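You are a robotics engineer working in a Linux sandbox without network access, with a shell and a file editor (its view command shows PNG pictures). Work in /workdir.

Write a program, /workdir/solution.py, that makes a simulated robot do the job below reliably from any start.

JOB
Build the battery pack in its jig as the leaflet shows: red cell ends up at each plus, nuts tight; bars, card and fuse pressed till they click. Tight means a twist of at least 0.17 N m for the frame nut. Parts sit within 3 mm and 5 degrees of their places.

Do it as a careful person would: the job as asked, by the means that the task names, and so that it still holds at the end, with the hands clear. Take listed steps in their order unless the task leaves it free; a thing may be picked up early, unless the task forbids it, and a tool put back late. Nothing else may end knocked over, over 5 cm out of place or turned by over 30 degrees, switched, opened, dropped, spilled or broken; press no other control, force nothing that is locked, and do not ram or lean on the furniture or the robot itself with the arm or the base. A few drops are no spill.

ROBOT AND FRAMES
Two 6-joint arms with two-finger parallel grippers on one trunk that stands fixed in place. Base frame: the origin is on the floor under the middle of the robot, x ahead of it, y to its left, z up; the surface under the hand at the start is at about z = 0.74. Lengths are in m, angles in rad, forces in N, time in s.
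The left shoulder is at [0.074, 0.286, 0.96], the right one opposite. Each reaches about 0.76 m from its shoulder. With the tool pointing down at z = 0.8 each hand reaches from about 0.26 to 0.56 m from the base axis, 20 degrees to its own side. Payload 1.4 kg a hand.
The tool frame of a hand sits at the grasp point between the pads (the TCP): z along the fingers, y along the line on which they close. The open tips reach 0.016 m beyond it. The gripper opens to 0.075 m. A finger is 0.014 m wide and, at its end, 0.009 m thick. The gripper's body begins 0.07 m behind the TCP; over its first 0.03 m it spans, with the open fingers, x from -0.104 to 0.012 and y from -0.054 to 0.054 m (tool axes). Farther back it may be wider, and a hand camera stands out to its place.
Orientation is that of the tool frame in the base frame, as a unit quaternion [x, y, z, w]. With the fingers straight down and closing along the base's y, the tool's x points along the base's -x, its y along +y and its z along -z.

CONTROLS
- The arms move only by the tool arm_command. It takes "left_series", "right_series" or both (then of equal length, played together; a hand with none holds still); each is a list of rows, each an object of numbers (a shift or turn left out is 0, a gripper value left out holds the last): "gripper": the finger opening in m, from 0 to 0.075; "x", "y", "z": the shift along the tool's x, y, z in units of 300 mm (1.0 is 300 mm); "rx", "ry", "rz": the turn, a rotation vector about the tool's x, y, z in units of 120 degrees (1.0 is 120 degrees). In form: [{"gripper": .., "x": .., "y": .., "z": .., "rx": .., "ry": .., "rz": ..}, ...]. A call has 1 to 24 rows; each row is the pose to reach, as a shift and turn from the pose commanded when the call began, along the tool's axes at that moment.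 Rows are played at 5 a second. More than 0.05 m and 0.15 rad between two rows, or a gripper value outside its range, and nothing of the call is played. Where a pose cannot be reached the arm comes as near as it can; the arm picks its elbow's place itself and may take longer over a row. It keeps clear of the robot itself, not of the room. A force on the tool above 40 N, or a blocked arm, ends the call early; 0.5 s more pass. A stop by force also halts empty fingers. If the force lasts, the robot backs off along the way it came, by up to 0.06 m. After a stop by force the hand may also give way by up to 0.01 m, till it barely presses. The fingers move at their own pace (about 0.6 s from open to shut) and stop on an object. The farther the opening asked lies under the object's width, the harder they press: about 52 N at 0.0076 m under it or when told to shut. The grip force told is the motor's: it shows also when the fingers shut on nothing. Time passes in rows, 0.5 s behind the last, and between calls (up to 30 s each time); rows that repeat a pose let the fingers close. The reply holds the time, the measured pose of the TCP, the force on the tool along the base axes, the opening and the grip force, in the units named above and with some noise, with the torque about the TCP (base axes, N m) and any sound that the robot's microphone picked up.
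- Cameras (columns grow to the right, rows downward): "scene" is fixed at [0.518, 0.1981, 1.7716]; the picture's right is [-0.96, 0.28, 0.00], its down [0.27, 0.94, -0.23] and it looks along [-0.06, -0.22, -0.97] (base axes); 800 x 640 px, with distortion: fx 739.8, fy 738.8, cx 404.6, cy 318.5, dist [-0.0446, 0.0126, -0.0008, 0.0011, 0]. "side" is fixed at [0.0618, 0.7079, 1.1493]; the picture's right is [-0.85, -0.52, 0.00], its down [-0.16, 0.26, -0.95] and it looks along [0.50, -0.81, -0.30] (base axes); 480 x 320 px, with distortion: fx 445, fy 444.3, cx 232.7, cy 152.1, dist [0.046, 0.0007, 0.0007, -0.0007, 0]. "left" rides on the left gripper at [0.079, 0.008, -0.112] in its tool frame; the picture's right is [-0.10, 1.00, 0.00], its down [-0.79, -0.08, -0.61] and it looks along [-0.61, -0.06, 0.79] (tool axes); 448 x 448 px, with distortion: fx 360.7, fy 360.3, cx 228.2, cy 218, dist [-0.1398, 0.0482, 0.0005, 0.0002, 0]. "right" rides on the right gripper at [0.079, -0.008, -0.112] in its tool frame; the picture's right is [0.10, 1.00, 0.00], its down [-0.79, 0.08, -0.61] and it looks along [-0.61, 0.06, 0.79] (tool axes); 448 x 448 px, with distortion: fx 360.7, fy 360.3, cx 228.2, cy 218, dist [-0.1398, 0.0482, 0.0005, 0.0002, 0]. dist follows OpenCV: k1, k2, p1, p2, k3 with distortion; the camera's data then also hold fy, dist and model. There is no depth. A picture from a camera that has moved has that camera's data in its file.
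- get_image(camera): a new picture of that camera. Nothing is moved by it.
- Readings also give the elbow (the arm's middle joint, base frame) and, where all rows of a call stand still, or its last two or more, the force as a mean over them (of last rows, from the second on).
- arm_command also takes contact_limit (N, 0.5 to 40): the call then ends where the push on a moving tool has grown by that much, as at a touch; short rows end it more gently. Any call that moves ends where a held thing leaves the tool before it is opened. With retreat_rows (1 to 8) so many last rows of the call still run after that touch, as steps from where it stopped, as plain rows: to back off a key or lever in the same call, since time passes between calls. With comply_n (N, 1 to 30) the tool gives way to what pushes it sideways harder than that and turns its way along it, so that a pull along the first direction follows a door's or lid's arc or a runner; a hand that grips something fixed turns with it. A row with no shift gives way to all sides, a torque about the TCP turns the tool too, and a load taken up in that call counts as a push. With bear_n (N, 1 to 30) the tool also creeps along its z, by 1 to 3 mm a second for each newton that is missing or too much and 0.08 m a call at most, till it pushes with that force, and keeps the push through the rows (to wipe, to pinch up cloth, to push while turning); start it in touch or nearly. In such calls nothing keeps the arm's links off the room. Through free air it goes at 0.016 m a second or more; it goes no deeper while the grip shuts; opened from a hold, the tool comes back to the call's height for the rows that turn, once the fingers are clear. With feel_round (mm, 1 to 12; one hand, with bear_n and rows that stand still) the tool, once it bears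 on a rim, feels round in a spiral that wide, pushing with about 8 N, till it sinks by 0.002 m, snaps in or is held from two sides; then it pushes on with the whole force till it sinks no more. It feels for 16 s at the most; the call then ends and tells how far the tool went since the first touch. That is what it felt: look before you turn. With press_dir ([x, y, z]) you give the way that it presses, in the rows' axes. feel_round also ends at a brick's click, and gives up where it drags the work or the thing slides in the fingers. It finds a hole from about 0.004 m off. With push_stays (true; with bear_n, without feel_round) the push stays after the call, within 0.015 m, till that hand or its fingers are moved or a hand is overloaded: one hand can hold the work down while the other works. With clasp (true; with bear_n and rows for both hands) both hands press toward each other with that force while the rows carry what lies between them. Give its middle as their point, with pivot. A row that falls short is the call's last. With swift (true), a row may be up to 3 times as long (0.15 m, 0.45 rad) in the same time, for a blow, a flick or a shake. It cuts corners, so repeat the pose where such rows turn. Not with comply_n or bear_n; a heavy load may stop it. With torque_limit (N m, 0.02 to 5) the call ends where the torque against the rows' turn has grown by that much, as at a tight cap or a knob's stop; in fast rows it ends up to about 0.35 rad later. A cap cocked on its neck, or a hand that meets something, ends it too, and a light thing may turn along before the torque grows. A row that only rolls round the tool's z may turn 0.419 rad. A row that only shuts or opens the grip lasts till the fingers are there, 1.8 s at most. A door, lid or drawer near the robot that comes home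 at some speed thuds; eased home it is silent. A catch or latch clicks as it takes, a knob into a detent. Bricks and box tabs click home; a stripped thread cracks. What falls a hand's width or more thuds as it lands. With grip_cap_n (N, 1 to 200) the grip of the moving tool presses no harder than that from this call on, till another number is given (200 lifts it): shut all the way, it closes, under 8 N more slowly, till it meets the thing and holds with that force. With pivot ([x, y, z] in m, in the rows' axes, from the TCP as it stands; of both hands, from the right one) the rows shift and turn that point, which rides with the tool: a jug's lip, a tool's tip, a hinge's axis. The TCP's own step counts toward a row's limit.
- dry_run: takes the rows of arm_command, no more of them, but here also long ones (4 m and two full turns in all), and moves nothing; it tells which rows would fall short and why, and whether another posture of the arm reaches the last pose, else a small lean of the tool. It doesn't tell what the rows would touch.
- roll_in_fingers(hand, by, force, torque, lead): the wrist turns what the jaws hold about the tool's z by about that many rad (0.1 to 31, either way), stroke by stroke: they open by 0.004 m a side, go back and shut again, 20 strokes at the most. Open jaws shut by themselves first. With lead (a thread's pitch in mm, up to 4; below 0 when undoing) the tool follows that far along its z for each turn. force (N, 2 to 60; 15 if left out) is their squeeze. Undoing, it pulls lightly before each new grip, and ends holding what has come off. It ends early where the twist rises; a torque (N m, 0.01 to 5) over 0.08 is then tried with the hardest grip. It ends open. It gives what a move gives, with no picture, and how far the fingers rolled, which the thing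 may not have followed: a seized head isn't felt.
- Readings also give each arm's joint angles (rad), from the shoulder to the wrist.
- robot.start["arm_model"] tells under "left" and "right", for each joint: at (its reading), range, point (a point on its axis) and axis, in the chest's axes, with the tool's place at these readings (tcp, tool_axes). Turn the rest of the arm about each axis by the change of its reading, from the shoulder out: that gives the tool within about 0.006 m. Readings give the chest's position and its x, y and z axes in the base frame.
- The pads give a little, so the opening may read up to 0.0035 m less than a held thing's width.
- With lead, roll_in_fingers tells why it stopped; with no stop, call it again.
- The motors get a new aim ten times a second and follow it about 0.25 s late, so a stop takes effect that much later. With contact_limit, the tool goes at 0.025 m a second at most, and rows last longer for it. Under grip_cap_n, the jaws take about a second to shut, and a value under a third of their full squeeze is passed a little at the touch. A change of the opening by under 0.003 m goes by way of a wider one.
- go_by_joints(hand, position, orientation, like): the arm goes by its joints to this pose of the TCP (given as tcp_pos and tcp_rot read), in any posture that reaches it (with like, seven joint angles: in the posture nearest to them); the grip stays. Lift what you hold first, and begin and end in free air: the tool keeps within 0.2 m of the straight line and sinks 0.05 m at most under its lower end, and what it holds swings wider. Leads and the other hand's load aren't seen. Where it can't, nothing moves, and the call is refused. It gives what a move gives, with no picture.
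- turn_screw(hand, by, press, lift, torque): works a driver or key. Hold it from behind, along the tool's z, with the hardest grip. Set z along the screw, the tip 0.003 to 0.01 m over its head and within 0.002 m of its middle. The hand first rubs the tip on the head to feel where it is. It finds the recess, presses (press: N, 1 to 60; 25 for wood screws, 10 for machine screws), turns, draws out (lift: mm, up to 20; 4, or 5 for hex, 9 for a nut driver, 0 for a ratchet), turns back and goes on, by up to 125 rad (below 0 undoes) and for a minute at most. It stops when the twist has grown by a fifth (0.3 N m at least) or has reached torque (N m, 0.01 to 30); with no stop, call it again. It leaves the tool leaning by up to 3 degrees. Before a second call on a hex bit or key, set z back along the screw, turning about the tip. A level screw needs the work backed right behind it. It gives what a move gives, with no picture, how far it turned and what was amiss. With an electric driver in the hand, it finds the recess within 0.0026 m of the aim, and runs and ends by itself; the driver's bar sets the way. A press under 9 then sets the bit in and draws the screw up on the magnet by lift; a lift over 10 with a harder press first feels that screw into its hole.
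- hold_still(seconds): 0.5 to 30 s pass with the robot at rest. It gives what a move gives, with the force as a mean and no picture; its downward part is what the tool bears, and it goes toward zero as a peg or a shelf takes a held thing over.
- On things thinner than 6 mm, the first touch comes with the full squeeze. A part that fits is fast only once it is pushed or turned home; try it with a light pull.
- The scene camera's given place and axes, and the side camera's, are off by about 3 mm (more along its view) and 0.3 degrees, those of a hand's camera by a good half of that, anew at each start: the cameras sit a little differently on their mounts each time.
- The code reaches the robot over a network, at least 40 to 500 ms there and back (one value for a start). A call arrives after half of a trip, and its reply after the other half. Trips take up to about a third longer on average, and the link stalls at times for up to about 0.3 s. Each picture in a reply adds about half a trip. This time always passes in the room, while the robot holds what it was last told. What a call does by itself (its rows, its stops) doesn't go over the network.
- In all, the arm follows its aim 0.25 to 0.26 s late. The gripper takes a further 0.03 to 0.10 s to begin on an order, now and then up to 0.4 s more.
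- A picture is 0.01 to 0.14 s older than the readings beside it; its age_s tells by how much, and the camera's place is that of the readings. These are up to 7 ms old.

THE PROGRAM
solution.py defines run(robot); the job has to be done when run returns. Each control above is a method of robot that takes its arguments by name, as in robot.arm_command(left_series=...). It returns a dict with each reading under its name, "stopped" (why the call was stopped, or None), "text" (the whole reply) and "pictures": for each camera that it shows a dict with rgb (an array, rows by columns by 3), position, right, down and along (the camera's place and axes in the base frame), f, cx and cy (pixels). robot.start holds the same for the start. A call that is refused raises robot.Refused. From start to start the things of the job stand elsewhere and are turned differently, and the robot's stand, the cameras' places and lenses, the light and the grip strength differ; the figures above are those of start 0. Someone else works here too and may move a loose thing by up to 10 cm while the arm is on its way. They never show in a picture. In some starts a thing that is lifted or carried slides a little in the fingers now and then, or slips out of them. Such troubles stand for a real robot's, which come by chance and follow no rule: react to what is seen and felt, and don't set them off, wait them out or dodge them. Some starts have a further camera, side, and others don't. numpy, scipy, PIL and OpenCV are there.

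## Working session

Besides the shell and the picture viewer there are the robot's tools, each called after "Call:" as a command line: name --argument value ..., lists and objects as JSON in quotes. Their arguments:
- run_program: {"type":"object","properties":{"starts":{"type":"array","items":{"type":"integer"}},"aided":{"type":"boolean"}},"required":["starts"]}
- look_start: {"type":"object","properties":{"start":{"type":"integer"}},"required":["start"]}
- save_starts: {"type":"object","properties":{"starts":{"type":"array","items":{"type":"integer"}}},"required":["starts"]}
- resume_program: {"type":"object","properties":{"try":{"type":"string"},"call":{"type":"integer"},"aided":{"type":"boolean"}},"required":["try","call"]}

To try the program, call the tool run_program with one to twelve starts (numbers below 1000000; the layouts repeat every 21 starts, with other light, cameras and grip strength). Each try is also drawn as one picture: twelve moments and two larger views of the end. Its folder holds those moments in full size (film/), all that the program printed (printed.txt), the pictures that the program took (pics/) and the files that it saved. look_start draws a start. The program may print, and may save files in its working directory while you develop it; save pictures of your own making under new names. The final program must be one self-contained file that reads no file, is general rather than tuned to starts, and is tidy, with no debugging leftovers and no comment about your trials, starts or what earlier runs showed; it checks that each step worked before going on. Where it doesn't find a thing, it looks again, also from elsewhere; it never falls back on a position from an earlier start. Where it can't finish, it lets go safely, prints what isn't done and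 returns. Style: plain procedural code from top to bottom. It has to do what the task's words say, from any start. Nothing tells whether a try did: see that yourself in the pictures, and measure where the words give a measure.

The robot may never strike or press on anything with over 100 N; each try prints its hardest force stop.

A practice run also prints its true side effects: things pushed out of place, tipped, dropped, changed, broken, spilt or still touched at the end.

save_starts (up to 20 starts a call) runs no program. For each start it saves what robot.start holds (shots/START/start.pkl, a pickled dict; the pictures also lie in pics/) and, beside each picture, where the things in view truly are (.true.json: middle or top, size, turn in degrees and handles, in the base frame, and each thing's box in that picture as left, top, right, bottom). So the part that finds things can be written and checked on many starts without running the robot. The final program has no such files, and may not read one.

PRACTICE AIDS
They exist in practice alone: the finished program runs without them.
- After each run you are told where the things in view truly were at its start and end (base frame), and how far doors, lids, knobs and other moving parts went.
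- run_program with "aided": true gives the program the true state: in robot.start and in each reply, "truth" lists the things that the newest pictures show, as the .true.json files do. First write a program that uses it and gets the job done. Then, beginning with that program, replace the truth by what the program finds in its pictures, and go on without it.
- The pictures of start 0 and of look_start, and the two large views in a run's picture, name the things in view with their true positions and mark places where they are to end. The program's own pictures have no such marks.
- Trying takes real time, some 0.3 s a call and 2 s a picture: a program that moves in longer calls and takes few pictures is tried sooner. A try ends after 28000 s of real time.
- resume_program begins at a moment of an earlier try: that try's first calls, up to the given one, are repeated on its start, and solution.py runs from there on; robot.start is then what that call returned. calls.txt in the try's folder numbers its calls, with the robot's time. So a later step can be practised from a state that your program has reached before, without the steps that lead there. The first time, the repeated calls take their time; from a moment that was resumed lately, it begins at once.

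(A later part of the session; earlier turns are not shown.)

```bash
cd /workdir && cat src/f_plan.py; cat sh.py sh3.py sc.py z3.py y7.py
```

```text
# ---------------------------------------------------------------- grasps

PAD = 9
PADS = (0, 0, PAD)
HOVER = 40
SLACK = 3
THIN = 10
CHEST_FRONT, CHEST_TOP = 164, 872
BAR_GRIPS = [(0, 16, (0, -8, 8), (15, 12, 17.5)), (1, 40, (0, -3.5, 3.5), (15, 11, 5))]
CELL_GRIP = (0, 18, (0, -2, 2), (57, 50, 33, 12))
# For each kind: the axis that the fingers close along, the width there, and where the pads
# may lie along the other level axis and along z, the best first. Thin parts are held poorly by their faces.
GRIPS = {
    "holder": [(0, 56.5, (0, -15, 15, -30, 30, -50, 50), (11, 14))],
    "frame": [(0, 30.5, (0, -20, 20, -45, 45, -70, 70, -100, 100), (9, 11.5))],
    "plus cell": [CELL_GRIP],
    "minus cell": [CELL_GRIP],
    "nut": [(0, 23, (0,), (11, 13, 4.5))],
    "blue bar": BAR_GRIPS,
    "yellow bar": [(0, 16, (0, -12, 12, -28, 28), (15, 12, 17.5))],
    "red bar": BAR_GRIPS,
    "card": [(1, 60, (0, -3, 3, -6, 6, -7, 7), (31, 35, 25)), (0, 6.5, (0,), (35.5, 38.5))],
    "fuse": [(1, 28.4, (0, -3, 3, -5.2, 5.2, -7.6, 7.6, -9.3, 9.3), (22, 26)), (0, 8.7, (0,), (26, 29))],
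}


@cache
def symmetries(kind):
    """The turns about a part's z that leave it the same."""
    count = 24 if is_round(kind) else 2 if kind.endswith(("bar", "fuse")) else 1
    return np.array([pose(turn=(0, 0, 2 * np.pi * k / count)) for k in range(count)])


def hand_skin():
    """Points over a hand that grips nothing, and opens by SLACK a side: x, y, z, the way they
    move as it opens, and how much room they need (0 to 2)."""
    rows = []
    fingers = [(lattice(x, (-0.5 * side, (thick + SLACK) * side), z), side, piece // 2)
               for side in BOTH for piece, (x, thick, z) in enumerate(FINGER_BLOCKS)]
    for block, side, need in fingers + [(block, 0, 2) for block in BODY]:
        sizes = [length(block[-1] - block[-1 - step]) for step in (4, 2, 1)]
        shares = lattice(*[np.linspace(0, 1, int(size / (6.5, 11, 18)[need]) + 2) for size in sizes])
        shares = shares[((shares == 0) | (shares == 1)).any(1)]
        points = np.where(lattice((0, 1), (0, 1), (0, 1)), shares[:, None], 1 - shares[:, None]).prod(2) @ block
        rows += [(*point, side, need) for point in points]
    return np.array(rows, np.float32)


SKIN = hand_skin()
PAD_FACE = lattice(evenly(-7, 7, 1), [0], evenly(2, TIP, 1))
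# The corners of a hand that come nearest to the table.
OUTPOSTS = np.float32([(-7, 0, TIP), (7, 0, TIP), (-31, 0, 5), (-49, 0, -11), (-104, 0, -46.5), (88, 0, -104), (102, 0, -123)])


def hand_points(tools, widths):
    tools = np.float32(tools)
    opening = np.float32(widths)[:, None] / 2 * tools[:, :3, 1]
    return SKIN[:, :3] @ tools[:, :3, :3].transpose(0, 2, 1) + tools[:, None, :3, 3] + opening[:, None] * SKIN[:, 3, None]


@cache
def grips_of(kind):
    """All the poses of a hand on a part, with their widths and how poorly they hold."""
    rows = []
    for rank, (axis, width, alongs, heights) in enumerate(GRIPS[kind]):
        for sign in BOTH if len(symmetries(kind)) == 1 else (1,):
            closing = sign * np.eye(3)[axis]
            upright = pose_of_axes([np.cross(closing, (0, 0, -1)), closing, (0, 0, -1)], 0)
            for angle, along, height in lattice(np.arange(0, 360, 5) * DEG, alongs, heights):
                pads = pose(along * np.eye(3)[1 - axis] + (0, 0, height), closing * angle) @ upright
                cost = (40 if width < THIN else 2 * rank) + 3 * abs(along) / max(max(alongs), 10) + abs(height - heights[0]) / 8
                rows.append((pads @ pose((0, 0, -PAD)), width, cost))
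    tools, widths, costs = map(np.array, zip(*rows))
    solids = shape_of(kind).solids
    body = hand_points(tools, widths)[:, SKIN[:, 3] == 0].reshape(-1, 3)
    free = ~np.any([is_inside(solid, body, 8).reshape(len(tools), -1).any(1) for solid in solids], 0)
    touch = np.array([is_inside(solids[0], apply(tool, PAD_FACE), 0).mean() for tool in tools])
    free &= touch > [0.22 * touch[widths == width].max() for width in widths]
    return Record(tools=tools[free], widths=widths[free], costs=np.float32(costs[free]))


def room_around(*left_out):
    """Height maps of everything but these parts, each with a wider margin than the one before."""
    things = [thing for thing in known(*left_out) if thing.parent.kind != "arm"]
    heights = np.maximum(height_map(things), world.strangers)
    heights[:world.top.any(1).argmax() - 4] -= 50
    return np.array([cv2.dilate(heights, cv2.getStructuringElement(cv2.MORPH_ELLIPSE, (2 * cells + 1,) * 2)) + above
                     for cells, above in ((0, 0.8), (1, 0.8), (2, 1.5), (4, 6), (8, 14))])


def crowding(tools, widths, room):
    """A cost for how near the hand comes to things at each pose; infinite where it would touch them."""
    costs, need = np.zeros(len(tools)), np.int32(SKIN[:, 4])
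    for start in range(0, len(tools), 100):
        batch = slice(start, start + 100)
        points = hand_points(tools[batch], widths[batch])
        rows, columns = map_cells(points)
        cells = np.ravel_multi_index((need, rows, columns), room.shape)
        for level, cost in ((2, 0.7), (1, 4), (0, np.inf)):
            costs[batch][(room[level:].ravel()[cells] > points[..., 2] - float(table_level())).any(1)] = cost
    return costs


def body_room(reads):
    """How far ahead of the robot's base axis the hand stays, where it is lower than the chest's top."""
    corners = np.c_[np.vstack(BODY), np.ones(8 * len(BODY))].T
    return (reads[..., 0, :] @ corners + 3 * np.maximum(reads[..., 2, :] @ corners - CHEST_TOP, 0)).min(-1)


def strain(arm, tools, caution=1.0):
    """A cost for how near its limits and the robot's chest the arm is at each pose; infinite beyond them."""
    joints = joints_to_reach(arm, tools)
    slack = np.minimum(joints - arm.limits[0], arm.limits[1] - joints).min(-1)
    elbow = arm.bends[2] + arm.signs[2] * (joints[..., 2] - arm.at[2])
    room = body_room(tool_at(arm, joints)) - CHEST_FRONT
    cost = 4 * np.exp(-slack / 0.15) + 3 * np.exp((0.42 - elbow) / 0.22) + np.maximum(20 - room, 0) / 3
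    return np.where((slack > 0.07 * caution - 0.045) & (elbow > 0.17 + 0.25 * caution) & (room > 14 * caution - 4), cost, np.inf)


def effort(arm, tools, lift):
    """The strain at each pose and above it, with a cost for being like one at which a step went wrong."""
    costs = np.maximum(strain(arm, tools), strain(arm, raised(tools, lift)))
    for failed in arm.failures:
        near = length(tools[:, :2, 3] - failed[:2, 3]) < 25
        costs += 5 * (near & ((tools[:, :3, :3] * failed[:3, :3]).sum((1, 2)) > 2.97))
    return costs


# ---------------------------------------------------------------- planning a part's way

# What it costs to take a part anew, and to go on from a stand in the rack.
REGRASP, STANDING = 7, 20
# How a thin part may lean as it goes into a slot, which leaves the hand more room.
LEANS = {"card": (0, -0.16, 0.16, -0.23, 0.23), "fuse": (0, -0.17, 0.17, -0.27, 0.27)}
# How far a hand is rolled and how far askew it comes, try by try, to fetch a part.
FETCHES = ((0, 0), (0.12, 0), (0, 0.3), (0.12, 0.3), (0, 0.6), (0.12, 0.6), (0.22, 0), (0.22, 0.6), (0.32, 0))
STROKE_STEP = 0.14


def station(thing, place, room, lift=HOVER):
    """A place of a part, with the cost of each way to hold it there (by arm, equal turn and grip)."""
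    tools = (place @ symmetries(thing.kind))[:, None] @ thing.grips.tools
    pitch = np.arctan2(-tools[..., 2, 0], -tools[..., 2, 2])
    use = (np.abs(tools[..., 2, 1]) < 0.3) & (pitch > -42 * DEG) & (pitch < 72 * DEG)
    corners = OUTPOSTS @ tools[use][:, :3, :3].transpose(0, 2, 1) + tools[use][:, None, :3, 3]
    use[use] = (room[0][map_cells(corners)] < corners[..., 2] - table_level()).all(1)
    costs = np.full((len(world.arms), *use.shape), np.inf, np.float32)
    for row, arm in zip(costs, world.arms):
        row[use] = effort(arm, tools[use], lift)
    return Record(place=place, costs=costs + np.float32((pitch / DEG - 10) / 30) ** 2, checked=False, toll=np.inf)


def station_at(thing, spot, room, toll=np.inf):
    """The station of a spot; a way may end there at this toll, and some more if the part has to lean."""
    stop = station(thing, raised(where(spot.base) @ spot.held, spot.short), room, spot.depth + 20 if spot.depth else HOVER)
    stop.spot, stop.toll = spot, toll + 3 * bool(spot.lean) + 150 * spot.lean ** 2
    if thing.kind == "fuse" and spot.depth:
        # A hand that slants backward gives way too much to push the fuse in.
        stop.costs += 16 * (((stop.place @ symmetries(thing.kind))[:, None] @ thing.grips.tools)[..., 2, 0] > 0.3)
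    return stop


def check_room(thing, stop, room):
    """Adds to a station's costs how near the hand comes to other things. Fingers on the faces of a thin
    part need less room than the rough shape of the hand takes."""
    turns, grips = np.nonzero(np.isfinite(stop.costs).any(0))
    tools, widths = stop.place @ symmetries(thing.kind)[turns] @ thing.grips.tools[grips], thing.grips.widths[grips]
    stop.costs[:, turns, grips] += crowding(tools, widths - 12 * (widths < THIN), room)
    stop.checked = True
    return stop


def is_as_usual(thing):
    """Tells if a part stands upright or lies in its usual way."""
    usual = resting(thing.shape, RESTS[thing.kind][0])[2, :3]
    return where(thing)[2, 2] > 0.8 or (where(thing) @ symmetries(thing.kind))[:, 2, :3].dot(usual).max() > 0.8


def free_spots(thing, turn, room):
    """The spots on the table where a part that is turned so may be put down for a new grasp."""
    spots = []
    taken = (room[3] > 7) | (cv2.erode(world.top, np.ones((15, 15), np.uint8)) == 0)
    rest = resting(thing.shape, turn)
    corners = apply(rest, np.vstack(thing.shape.corners))
    sole = lattice(*[evenly(low - 6, high + 6, 6) for low, high in zip(corners.min(0)[:2], corners.max(0)[:2])], [0])
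    centres = lattice(np.arange(260, 620, 20), np.arange(-400, 401, 20), [table_level()])
    for yaw in np.arange(0, 2 * np.pi / (len(symmetries(thing.kind)) if rest[2, 2] > 0.9 else 1) - 0.01, 15 * DEG):
        spin = pose(turn=(0, 0, yaw))
        free = centres[~taken[map_cells(centres[:, None] + apply(spin, sole))].any(1)]
        while len(free):
            spots.append(spot_on(world.table, np.linalg.inv(where(world.table)) @ pose(free[0]) @ spin @ rest))
            free = free[length(free - free[0]) > (50 if is_round(thing.kind) and rest[2, 2] > 0.9 else 70)]
    return spots


def stands_for(thing):
    """The spots in the card's slot of its rack, where a thin part stands upright for a new grasp."""
    if thing.kind not in THIN_PARTS:
        return []
    depth = {"card": 14.1, "fuse": 11.2}[thing.kind]
    return [spot_on(first("card rack"), pose((-25, 0, 16.9 - depth), (0, 0, yaw)), depth, depth - 2.2, lean)
            for yaw in (0, np.pi)[:3 - len(symmetries(thing.kind))] for lean in LEANS[thing.kind]]


def best_way(thing, start, stops):
    """The cheapest way from station to station: its cost and its legs as (to, arm, grip)."""
    costs, tolls = np.array([stop.costs.min(1) for stop in stops]), np.float32([stop.toll for stop in stops])
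    onward, holding = tolls, []
    for _ in range(4 if np.isinf(tolls).any() else 1):
        table = costs + onward[:, None, None]
        holding.append((table.min(0) + thing.grips.costs, table.argmin(0)))
        onward = np.where(np.isinf(tolls), (costs + holding[-1][0]).min((1, 2)) + REGRASP, tolls)
    legs, total = [], (start.costs.min(1) + holding[-1][0]).min()
    while np.isinf(start.toll) and np.isfinite(total):
        value, following = holding.pop()
        arm, grip = np.unravel_index((start.costs.min(1) + value).argmin(), value.shape)
        start = stops[following[arm, grip]]
        legs.append((start, arm, grip))
    return total, legs


def turned(spot, turn):
    return Record(**vars(spot) | {"local": spot.local @ turn, "held": spot.held @ turn})


def plan(thing, seat, by_table):
    """The first leg of a part's best way to its seat, or None."""
    thing.grips, room = grips_of(thing.kind), room_around(thing)
    start = check_room(thing, station(thing, where(thing), room), room)
    stops = [station_at(thing, spot_on(first(seat.base), seat.local, seat.depth, seat.rest, lean), room, 0)
             for lean in LEANS.get(thing.kind, [0])]
    if by_table:
        turns = RESTS[thing.kind][:1 if is_as_usual(thing) else 2]
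        stops += [station_at(thing, spot, room) for turn in turns for spot in free_spots(thing, turn, room)]
        stops += [station_at(thing, spot, room, STANDING) for spot in stands_for(thing) if where(thing)[2, 2] < 0.8]
    cost, legs = best_way(thing, start, stops)
    while [check_room(thing, stop, room) for stop, _, _ in legs if not stop.checked]:
        cost, legs = best_way(thing, start, stops)
    if not legs:
        return None
    stop, arm, grip = legs[0]
    begin, end = (symmetries(thing.kind)[there.costs[arm, :, grip].argmin()] for there in (start, stop))
    hold, width = begin @ thing.grips.tools[grip], thing.grips.widths[grip]
    return Record(cost=cost, thing=thing, arm=world.arms[arm], grip=hold, hold=hold, width=width, opening=width,
                  roll=0, skew=0, spot=turned(stop.spot, end @ begin.T))


def choose_leg(things, seat):
    """The best next move toward a seat of any of these parts; the wider searches are made only where needed."""
    legs = []
    for by_table, enough in ((False, 11), (True, np.inf)):
        legs += filter(None, (plan(thing, seat, by_table) for thing in things))
        if any(leg.cost < enough for leg in legs):
            return min(legs, key=lambda leg: leg.cost)
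    return None


def skewed(tools, angle):
    """Poses of a hand, turned about the plumb line through its pads."""
    pads, spin = tools[:, :3, 3] + PAD * tools[:, :3, 2], pose(turn=(0, 0, angle))
    tools = spin @ tools
    tools[:, :3, 3] += pads - apply(spin, pads)
    return tools


def plan_fetch(thing, shift=(0, 0, 0), fetches=FETCHES):
    """Any grasp that lifts a part, or None. If the part is too far off for a square one, the hand is
    rolled outward, or it comes askew and turns a small part as it shuts."""
    room, grips, place = room_around(thing), grips_of(thing.kind), pose(shift) @ where(thing)
    for roll, skew in fetches:
        rolled = [pose(PADS, (sign * roll, 0, 0)) @ pose((0, 0, -PAD)) for sign in BOTH]
        holds = np.array([equal @ grips.tools @ turn for equal in symmetries(thing.kind) for turn in rolled]).reshape(-1, 4, 4)
        tools = np.vstack([skewed(place @ holds, angle) for angle in {-skew, skew}])
        widths = np.resize(grips.widths, len(tools)) + 10 * roll
        openings = widths + 62 * skew
        costs = np.array([effort(arm, tools, HOVER) for arm in world.arms]) + np.resize(grips.costs, len(tools))
        costs[:, (tools[:, 2, 2] > -0.5) | (openings > 68) | (skew * thing.shape.radius > 30)] = np.inf
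        usable = np.isfinite(costs).any(0)
        costs[:, usable] += crowding(tools[usable], openings[usable], room)
        arm, way = np.unravel_index(costs.argmin(), costs.shape)
        if np.isfinite(costs[arm, way]):
            return Record(thing=thing, arm=world.arms[arm], grip=np.linalg.inv(place) @ tools[way], hold=holds[way % len(holds)],
                          width=widths[way], opening=openings[way], roll=roll, skew=skew, spot=None)
    return None


def spare_spot(arm):
    """Where a hand can put down what it holds: in one of its ways of resting, or else just as it is held."""
    thing, room = arm.held, room_around()
    as_held = [offset(np.eye(4), pointing_down((0, 0, 0), 0, pitch) @ thing.local)[3:] / DEG for pitch in (0, 0.4, 0.8)]
    for turns in RESTS[thing.kind], as_held:
        spots = stands_for(thing) + [spot for turn in turns for spot in free_spots(thing, turn, room)]
        spots = [turned(spot, equal) for spot in spots for equal in symmetries(thing.kind)]
        places = np.array([raised(where(spot.base) @ spot.held, spot.short) for spot in spots])
        tools = places @ np.linalg.inv(thing.local)
        costs = effort(arm, tools, HOVER) + length(tools[:, :3, 3] - where(arm)[:3, 3]) / 200 + 3 * (tools - places)[:, 2, 2]
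        costs += np.maximum(MAP_X[world.top.any(1).argmax()] + 100 - places[:, 0, 3], 0) / 10
        for index in np.argsort(costs)[:min(np.isfinite(costs).sum(), 300)]:
            if np.isfinite(crowding(tools[[index]], [thing.width], room)[0]):
                return spots[index]
    raise Trouble(f"there is no room to put the {thing.kind} down")


def top_of(thing, place):
    body = apply(place, thing.shape.corners[0])
    return np.r_[body[body[:, 2] > body[:, 2].max() - 3].mean(0)[:2], body[:, 2].max()]


def ways_onto(top, room, width=0):
    """Poses of a shut hand with its tips on a point, and their costs for each arm."""
    angles = lattice(np.arange(-180, 180, 10), np.arange(-20, 65, 10))
    tools = np.array([pointing_down(top, yaw, pitch) @ pose((-7 * np.sign(pitch), 0, -TIP)) for yaw, pitch in angles * DEG])
    near = crowding(raised(tools, 1), np.full(len(tools), width), room) + (angles[:, 1] / 15) ** 2
    return tools, np.array([near + effort(arm, tools, HOVER) for arm in world.arms])


def plan_press(thing, spot):
    """The arm that presses a part into a spot, and its pose on the part. A slanting hand would slide under
    the load. On a thin part the tips stand crosswise, and a little away from the cells."""
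    thin, top = thing.kind in THIN_PARTS, top_of(thing, where(thing))
    end, across = (top_of(thing, pose_of(spot)), where(spot.base)[:3, 0]) if thin else (top, np.zeros(3))
    tools, costs = ways_onto(end - 2.5 * across, room_around(thing), -12 * thin)
    costs += 40 * length(np.cross(tools[:, :3, 1], across)) ** 2 + 150 * length(tools[:, :2, 2]) ** 2
    arm, way = np.unravel_index(costs.argmin(), costs.shape)
    if np.isinf(costs[arm, way]):
        raise Trouble(f"the {thing.kind} cannot be pressed")
    return world.arms[arm], np.linalg.inv(where(thing)) @ pose(top - end) @ tools[way]


def round_nut(nut, yaws):
    """The poses of a hand that has a nut between its pads, at these yaws."""
    return np.array([pointing_down(where(nut)[:3, 3] + (0, 0, 11 + PAD), yaw) for yaw in yaws])


def plan_strokes(nut):
    """The arm that can turn a nut farthest in one stroke, and the yaws along that stroke."""
    yaws = np.arange(0, -10, -STROKE_STEP)
    tools = round_nut(nut, yaws)
    costs = np.array([strain(arm, tools) for arm in world.arms])
    for count in (23, 19, 15, 11, 7):
        worst = np.lib.stride_tricks.sliding_window_view(costs, count, 1).max(-1)
        arm, begin = np.unravel_index(worst.argmin(), worst.shape)
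        if worst[arm, begin] < 2.5 + 25 / count:
            return world.arms[arm], yaws[begin:][:count]
    raise Trouble("the nut cannot be turned")


def shifts_to_grip(thing, room):
    """The straight shifts on the table that bring a part nearer to a place where it can be gripped, the best first.
    Those that run exactly along or across it are the surest."""
    place, points = where(thing), thing.shape.edges[::4, :3]
    sole = apply(place, points - 3 * np.sign(points - thing.shape.middle))
    across = np.arange(-340, 341, 20)
    grid = lattice(np.arange(-160, 81, 20), across, [0])
    shifts = apply(pose(turn=(0, 0, np.angle(complex(*place[:2, 1]) ** 4) / 4)), grid)
    square = (grid[:, :2] == 0).any(1)
    ends = map_cells(sole + shifts[:, None])
    on_table = (cv2.erode(world.top, np.ones((21, 21), np.uint8))[ends] > 0).all(1)
    free = on_table & (room[2][ends] < 3).all(1)
    direct = on_table & [15 < length(shift) < 130 and room[0][map_cells(sole + np.linspace(0.15, 1, 20)[:, None, None] * shift)].max() < 3
                         for shift in shifts]
    costs = np.full(len(shifts), 1e3, np.float32)
    for k, shift in enumerate(shifts):
        grip = check_room(thing, station(thing, pose(shift) @ place, room), room).costs.min() if free[k] else np.inf
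        if np.isinf(grip) and square[k] and direct[k] and plan_fetch(thing, shift, FETCHES[1:2]):
            grip = 10
        costs[k] = min(grip + max(sole[:, 0].mean() + shift[0] - 480, 0) / 15, 1e3)
    for _ in range(40):
        onward = cv2.erode(costs.reshape(-1, len(across)), cv2.getStructuringElement(cv2.MORPH_CROSS, (3, 3)))
        costs[free] = np.minimum(costs, onward.ravel() + 2)[free]
    ways = np.flatnonzero(direct & (costs < costs[length(grid).argmin()]))
    costs += np.abs(length(shifts) - 60) / 60 + 4 * ~square
    return [shifts[k] for k in sorted(ways, key=costs.item) if costs[k] < costs[ways].min() + 6]


def shifts_to_topple(thing):
    """The shifts of its top that tip a long part from its side onto its underside, or from its head onto a side."""
    across, _, up = (where(thing)[:3, :3].T * (1, 1, 0))
    return [-15 * up * length(up)] if length(up) > 0.5 else [15 * across, -15 * across]


def ways_behind(thing, shift, room):
    """Poses of a shut hand that stands with its side square behind a low part, and their costs for each arm."""
    way, middle = shift / length(shift), apply(where(thing), thing.shape.middle)
    squarest = max(np.vstack([where(thing)[:3, :3].T, -where(thing)[:3, :3].T]) * (1, 1, 0), key=way.dot)
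    askew, way = squarest @ way < 0.995 * length(squarest), squarest / length(squarest)
    back = middle + way * (((apply(where(thing), np.vstack(thing.shape.corners)) - middle) @ way).min() - 15)
    tools, near = [], []
    for side, pitch, aside in lattice(BOTH, np.arange(-20, 65, 10) * DEG, (0, -3, 3, -6, 6, -9, 9)):
        above_tip = (middle[2] - table_level() - 3 - 7 * abs(np.sin(pitch))) / np.cos(pitch)
        tools.append(pointing_down(back + aside * np.cross(way, (0, 0, 1)), np.arctan2(way[1], way[0]) + side * np.pi / 2, pitch)
                     @ pose((0, 0, above_tip - TIP)))
        near.append((pitch / (25 * DEG)) ** 2 + abs(aside) / 2)
    tools = np.array(tools)
    near += crowding(tools, np.zeros(len(tools)), room) + (np.inf if askew else 0)
    return tools, np.array([near + effort(arm, tools, HOVER) for arm in world.arms])


def plan_drag(thing):
    """How a part is slid or tipped over: pushed from behind if there is room, else pressed from above. Or None."""
    room = room_around(thing)
    if height_map([thing]).max() > 45:
        return None
    onto = ways_onto(top_of(thing, where(thing)), room)
    toppled = where(thing)[2, 2] < 0.85 and thing.kind.endswith(("bar", "frame"))
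    shifts = shifts_to_topple(thing) if toppled else shifts_to_grip(thing, room)[:12]
    for pressed, shift in product((True,) if toppled else (False, True), shifts):
        tools, costs = onto if pressed else ways_behind(thing, shift, room)
        usable = np.isfinite(costs).any(0)
        if usable.any():
            tools = tools[usable]
            near = [crowding(pose(share * shift) @ tools, np.zeros(len(tools)), room) for share in np.linspace(0.1, 1, 7)]
            total = costs[:, usable] + np.max(near, 0) + [strain(arm, pose(shift) @ tools) for arm in world.arms]
            arm, way = np.unravel_index(total.argmin(), total.shape)
            if np.isfinite(total[arm, way]):
                return Record(arm=world.arms[arm], tool=np.linalg.inv(where(thing)) @ tools[way], pressed=pressed,
                              shift=shift * (1 + 8 / length(shift)))
    return None
# usage: sh.py run n1 n2 ... : replays the looks and draws overlays (prefix r: raw)
from lib import *
def load(run,n):
    pic,cam,st=pickle.load(open(f'/workdir/runs/{run}/p{n:04d}.pkl','rb')); world.__dict__.update(st)
    for t in world.things: t.shape=shape_of(t.kind)
    return pic,cam
def relook(run,n):
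    pic,cam=load(run,n)
    class Rb:
        def get_image(s,camera): return {'pictures':{camera:pic},'text':''}
    world.robot=Rb()
    return look(cam.parent) if cam.parent else develop(pic,cam)
if __name__=='__main__':
    ims=[]
    for a in sys.argv[2:]:
        shot=relook(sys.argv[1],int(a.lstrip('r'))); s=2 if shot.camera.parent else 1
        im=cv2.resize(np.uint8(shot.rgb),None,fx=s,fy=s,interpolation=cv2.INTER_CUBIC) if a[0]=='r' else draw(shot,s)
        if len(sys.argv)>6: im=cv2.resize(im,None,fx=.7,fy=.7,interpolation=cv2.INTER_AREA)
        cv2.putText(im,a,(5,25),0,.8,(255,255,0),2); ims.append(im)
    save(grid(ims,2 if len(ims)<5 else 3),'/workdir/v/a.png')
# crops with the fuse slots drawn: sh3.py run n...
from sh import *
ims=[]; size=110; s=4
for a in sys.argv[1:]:
    run,n=a.split(':'); shot=relook(run,int(n)); t=first('fuse'); h=first('holder')
    p=np.clip(pixels_of(shot,apply(where(h),(-18.7,50,17.7))[None])[0],size/2,448-size/2); x,y=np.int32((p-size/2)*s)
    raw=cv2.resize(np.uint8(shot.rgb),None,fx=s,fy=s,interpolation=cv2.INTER_CUBIC); ov=draw(shot,s)
    for yy in (42.1,58.1):
        q=pixels_of(shot,apply(where(h),np.array([(-20.8,yy-4,17.7),(-17.6,yy-4,17.7),(-17.6,yy+4,17.7),(-20.8,yy+4,17.7)])))
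        cv2.polylines(ov,[np.int32((q+.5)*s)],True,(0,255,0),1)
    im=np.vstack([i[y:y+size*s,x:x+size*s] for i in (raw,ov)]).copy(); cv2.putText(im,a[-8:]+str((np.linalg.inv(where(h))@where(t))[:3,3].round(1)-(-18.7,50.1,6.5)),(5,25),0,.6,(255,255,0),2); ims.append(im)
save(grid(ims,4),'/workdir/v/a.png')
# scene crops: sc.py run:n[:x,y,size] ...
from sh import *
ims=[]
for a in sys.argv[1:]:
    run,n,*rest=a.split(':'); run=run if '_' in run else f'{os.environ.get("B","029")}_start{run}'
    if n=='last':
        for f in sorted(glob.glob(f'/workdir/runs/{run}/p*.pkl'))[::-1]:
            pic,cam=load(run,int(f[-8:-4]))
            if cam.parent is None: n=int(f[-8:-4]); break
    shot=relook(run,int(n)); x,y,size=map(int,rest[0].split(',')) if rest else (*where(first('jig'))[:2,3]+(40,-30),280)
    s=max(2,round(520/size)); p=np.clip(pixels_of(shot,np.array([[x,y,760.]]))[0],size/2,np.array(shot.rgb.shape[1::-1])-size/2); x,y=np.int32((p-size/2)*s)
    raw=cv2.resize(np.uint8(shot.rgb),None,fx=s,fy=s,interpolation=cv2.INTER_CUBIC); ov=draw(shot,s)
    im=np.vstack([i[y:y+size*s,x:x+size*s] for i in (raw,ov)]).copy(); cv2.putText(im,f'{run} {n}',(5,25),0,.8,(255,255,0),2); ims.append(im)
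save(grid(ims,3),'/workdir/v/a.png')
from lib import *
def load(run,n=None):
    ps=sorted(int(p[-8:-4]) for p in glob.glob(f'runs/{run}/p????.pkl')); n=ps[-1] if n is None else min(ps,key=lambda p:abs(p-n))
    picture,camera,st=pickle.load(open(f'runs/{run}/p{n:04d}.pkl','rb'))
    world.__dict__.update(st)
    for t in world.things: t.shape=shape_of(t.kind)
    return picture,camera,n
if __name__=='__main__':
    for a in sys.argv[2:]:
        print(load(sys.argv[1],int(a))[2])
        for t in world.things: print('  ',t.kind,t.found,t.parent.kind,where(t)[:3,3].round(),round(where(t)[2,2],2),t.seen,t.misses,len(t.not_at))
from z3 import *
import lib
pit=lambda M:round(np.arctan2(-M[2,0],-M[2,2])/DEG)
yaw=lambda M:round(np.arctan2(M[0,1],M[1,1])/-DEG)
run,n,kind=sys.argv[1],int(sys.argv[2]),sys.argv[3]
for at in sys.argv[4:] or [None]:
  load(run,n); t=first(kind); s=next(s for s in world.seats if s.kind==kind)
  if at: x,y,a=map(float,at.split(',')); t.local=np.linalg.inv(where(world.table))@pose((x,y,table_level()),(0,0,a*DEG))@resting(t.shape,RESTS[kind][0])
  for _ in range(5):
    t0=time.time(); print(where(t)[:3,3],where(t)[:3,1],end=' ')
    p=choose_leg([t],s)
    if p: print('PICK',p.arm.name,p.cost,pit(where(t)@p.grip),p.spot.base.kind); break
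    w=plan_fetch(t)
    if w: M=where(t)@w.grip; print('FETCH',w.roll,w.skew,w.arm.name,pit(M),yaw(M),apply(w.hold,PADS),apply(w.grip,PADS),w.opening,strain(w.arm,M),M[:3,2],round(time.time()-t0,1)); break
    w=plan_drag(t)
    if not w: print('none'); break
    M=where(t)@w.tool; print('DRAG',w.pressed,w.arm.name,w.shift,pit(M),yaw(M),apply(w.tool,(0,0,TIP)),round(time.time()-t0,1)); t.local=pose(w.shift*(1-8/length(w.shift)))@t.local
```

```bash
cd /workdir && export OMP_NUM_THREADS=1 && python sh.py 034_start318 r751 r753 r768 r766 && cp v/a.png v/b.png && python sh3.py 034_start347:672 034_start347:676 034_start347:679 034_start347:683 034_start347:685 034_start347:698 034_start347:700 034_start347:710 && cp v/a.png v/c.png && python sh2.py 034_start341 nut 120 446 455 537 545 2>&1 | tail -3; cat sh2.py
```

```text
# crops round a part: sh2.py run kind size n...
from sh import *
ims=[]; size=int(sys.argv[3])
for a in sys.argv[4:]:
    shot=relook(sys.argv[1],int(a)); c=[t for t in world.things if t.kind==sys.argv[2]]; t=min(c,key=lambda t:length(where(t)[:3,3]-where(shot.camera.parent or world.table)[:3,3])); s=max(2,round(440/size))
    p=np.clip(pixels_of(shot,apply(where(t),t.shape.middle)[None])[0],size/2,np.array(shot.rgb.shape[1::-1])-size/2); x,y=np.int32((p-size/2)*s)
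    raw=cv2.resize(np.uint8(shot.rgb),None,fx=s,fy=s,interpolation=cv2.INTER_CUBIC); ov=draw(shot,s)
    im=np.vstack([i[y:y+size*s,x:x+size*s] for i in (raw,ov)]).copy(); cv2.putText(im,a,(5,25),0,.8,(255,255,0),2); ims.append(im)
save(grid(ims,4),'/workdir/v/a.png')
```

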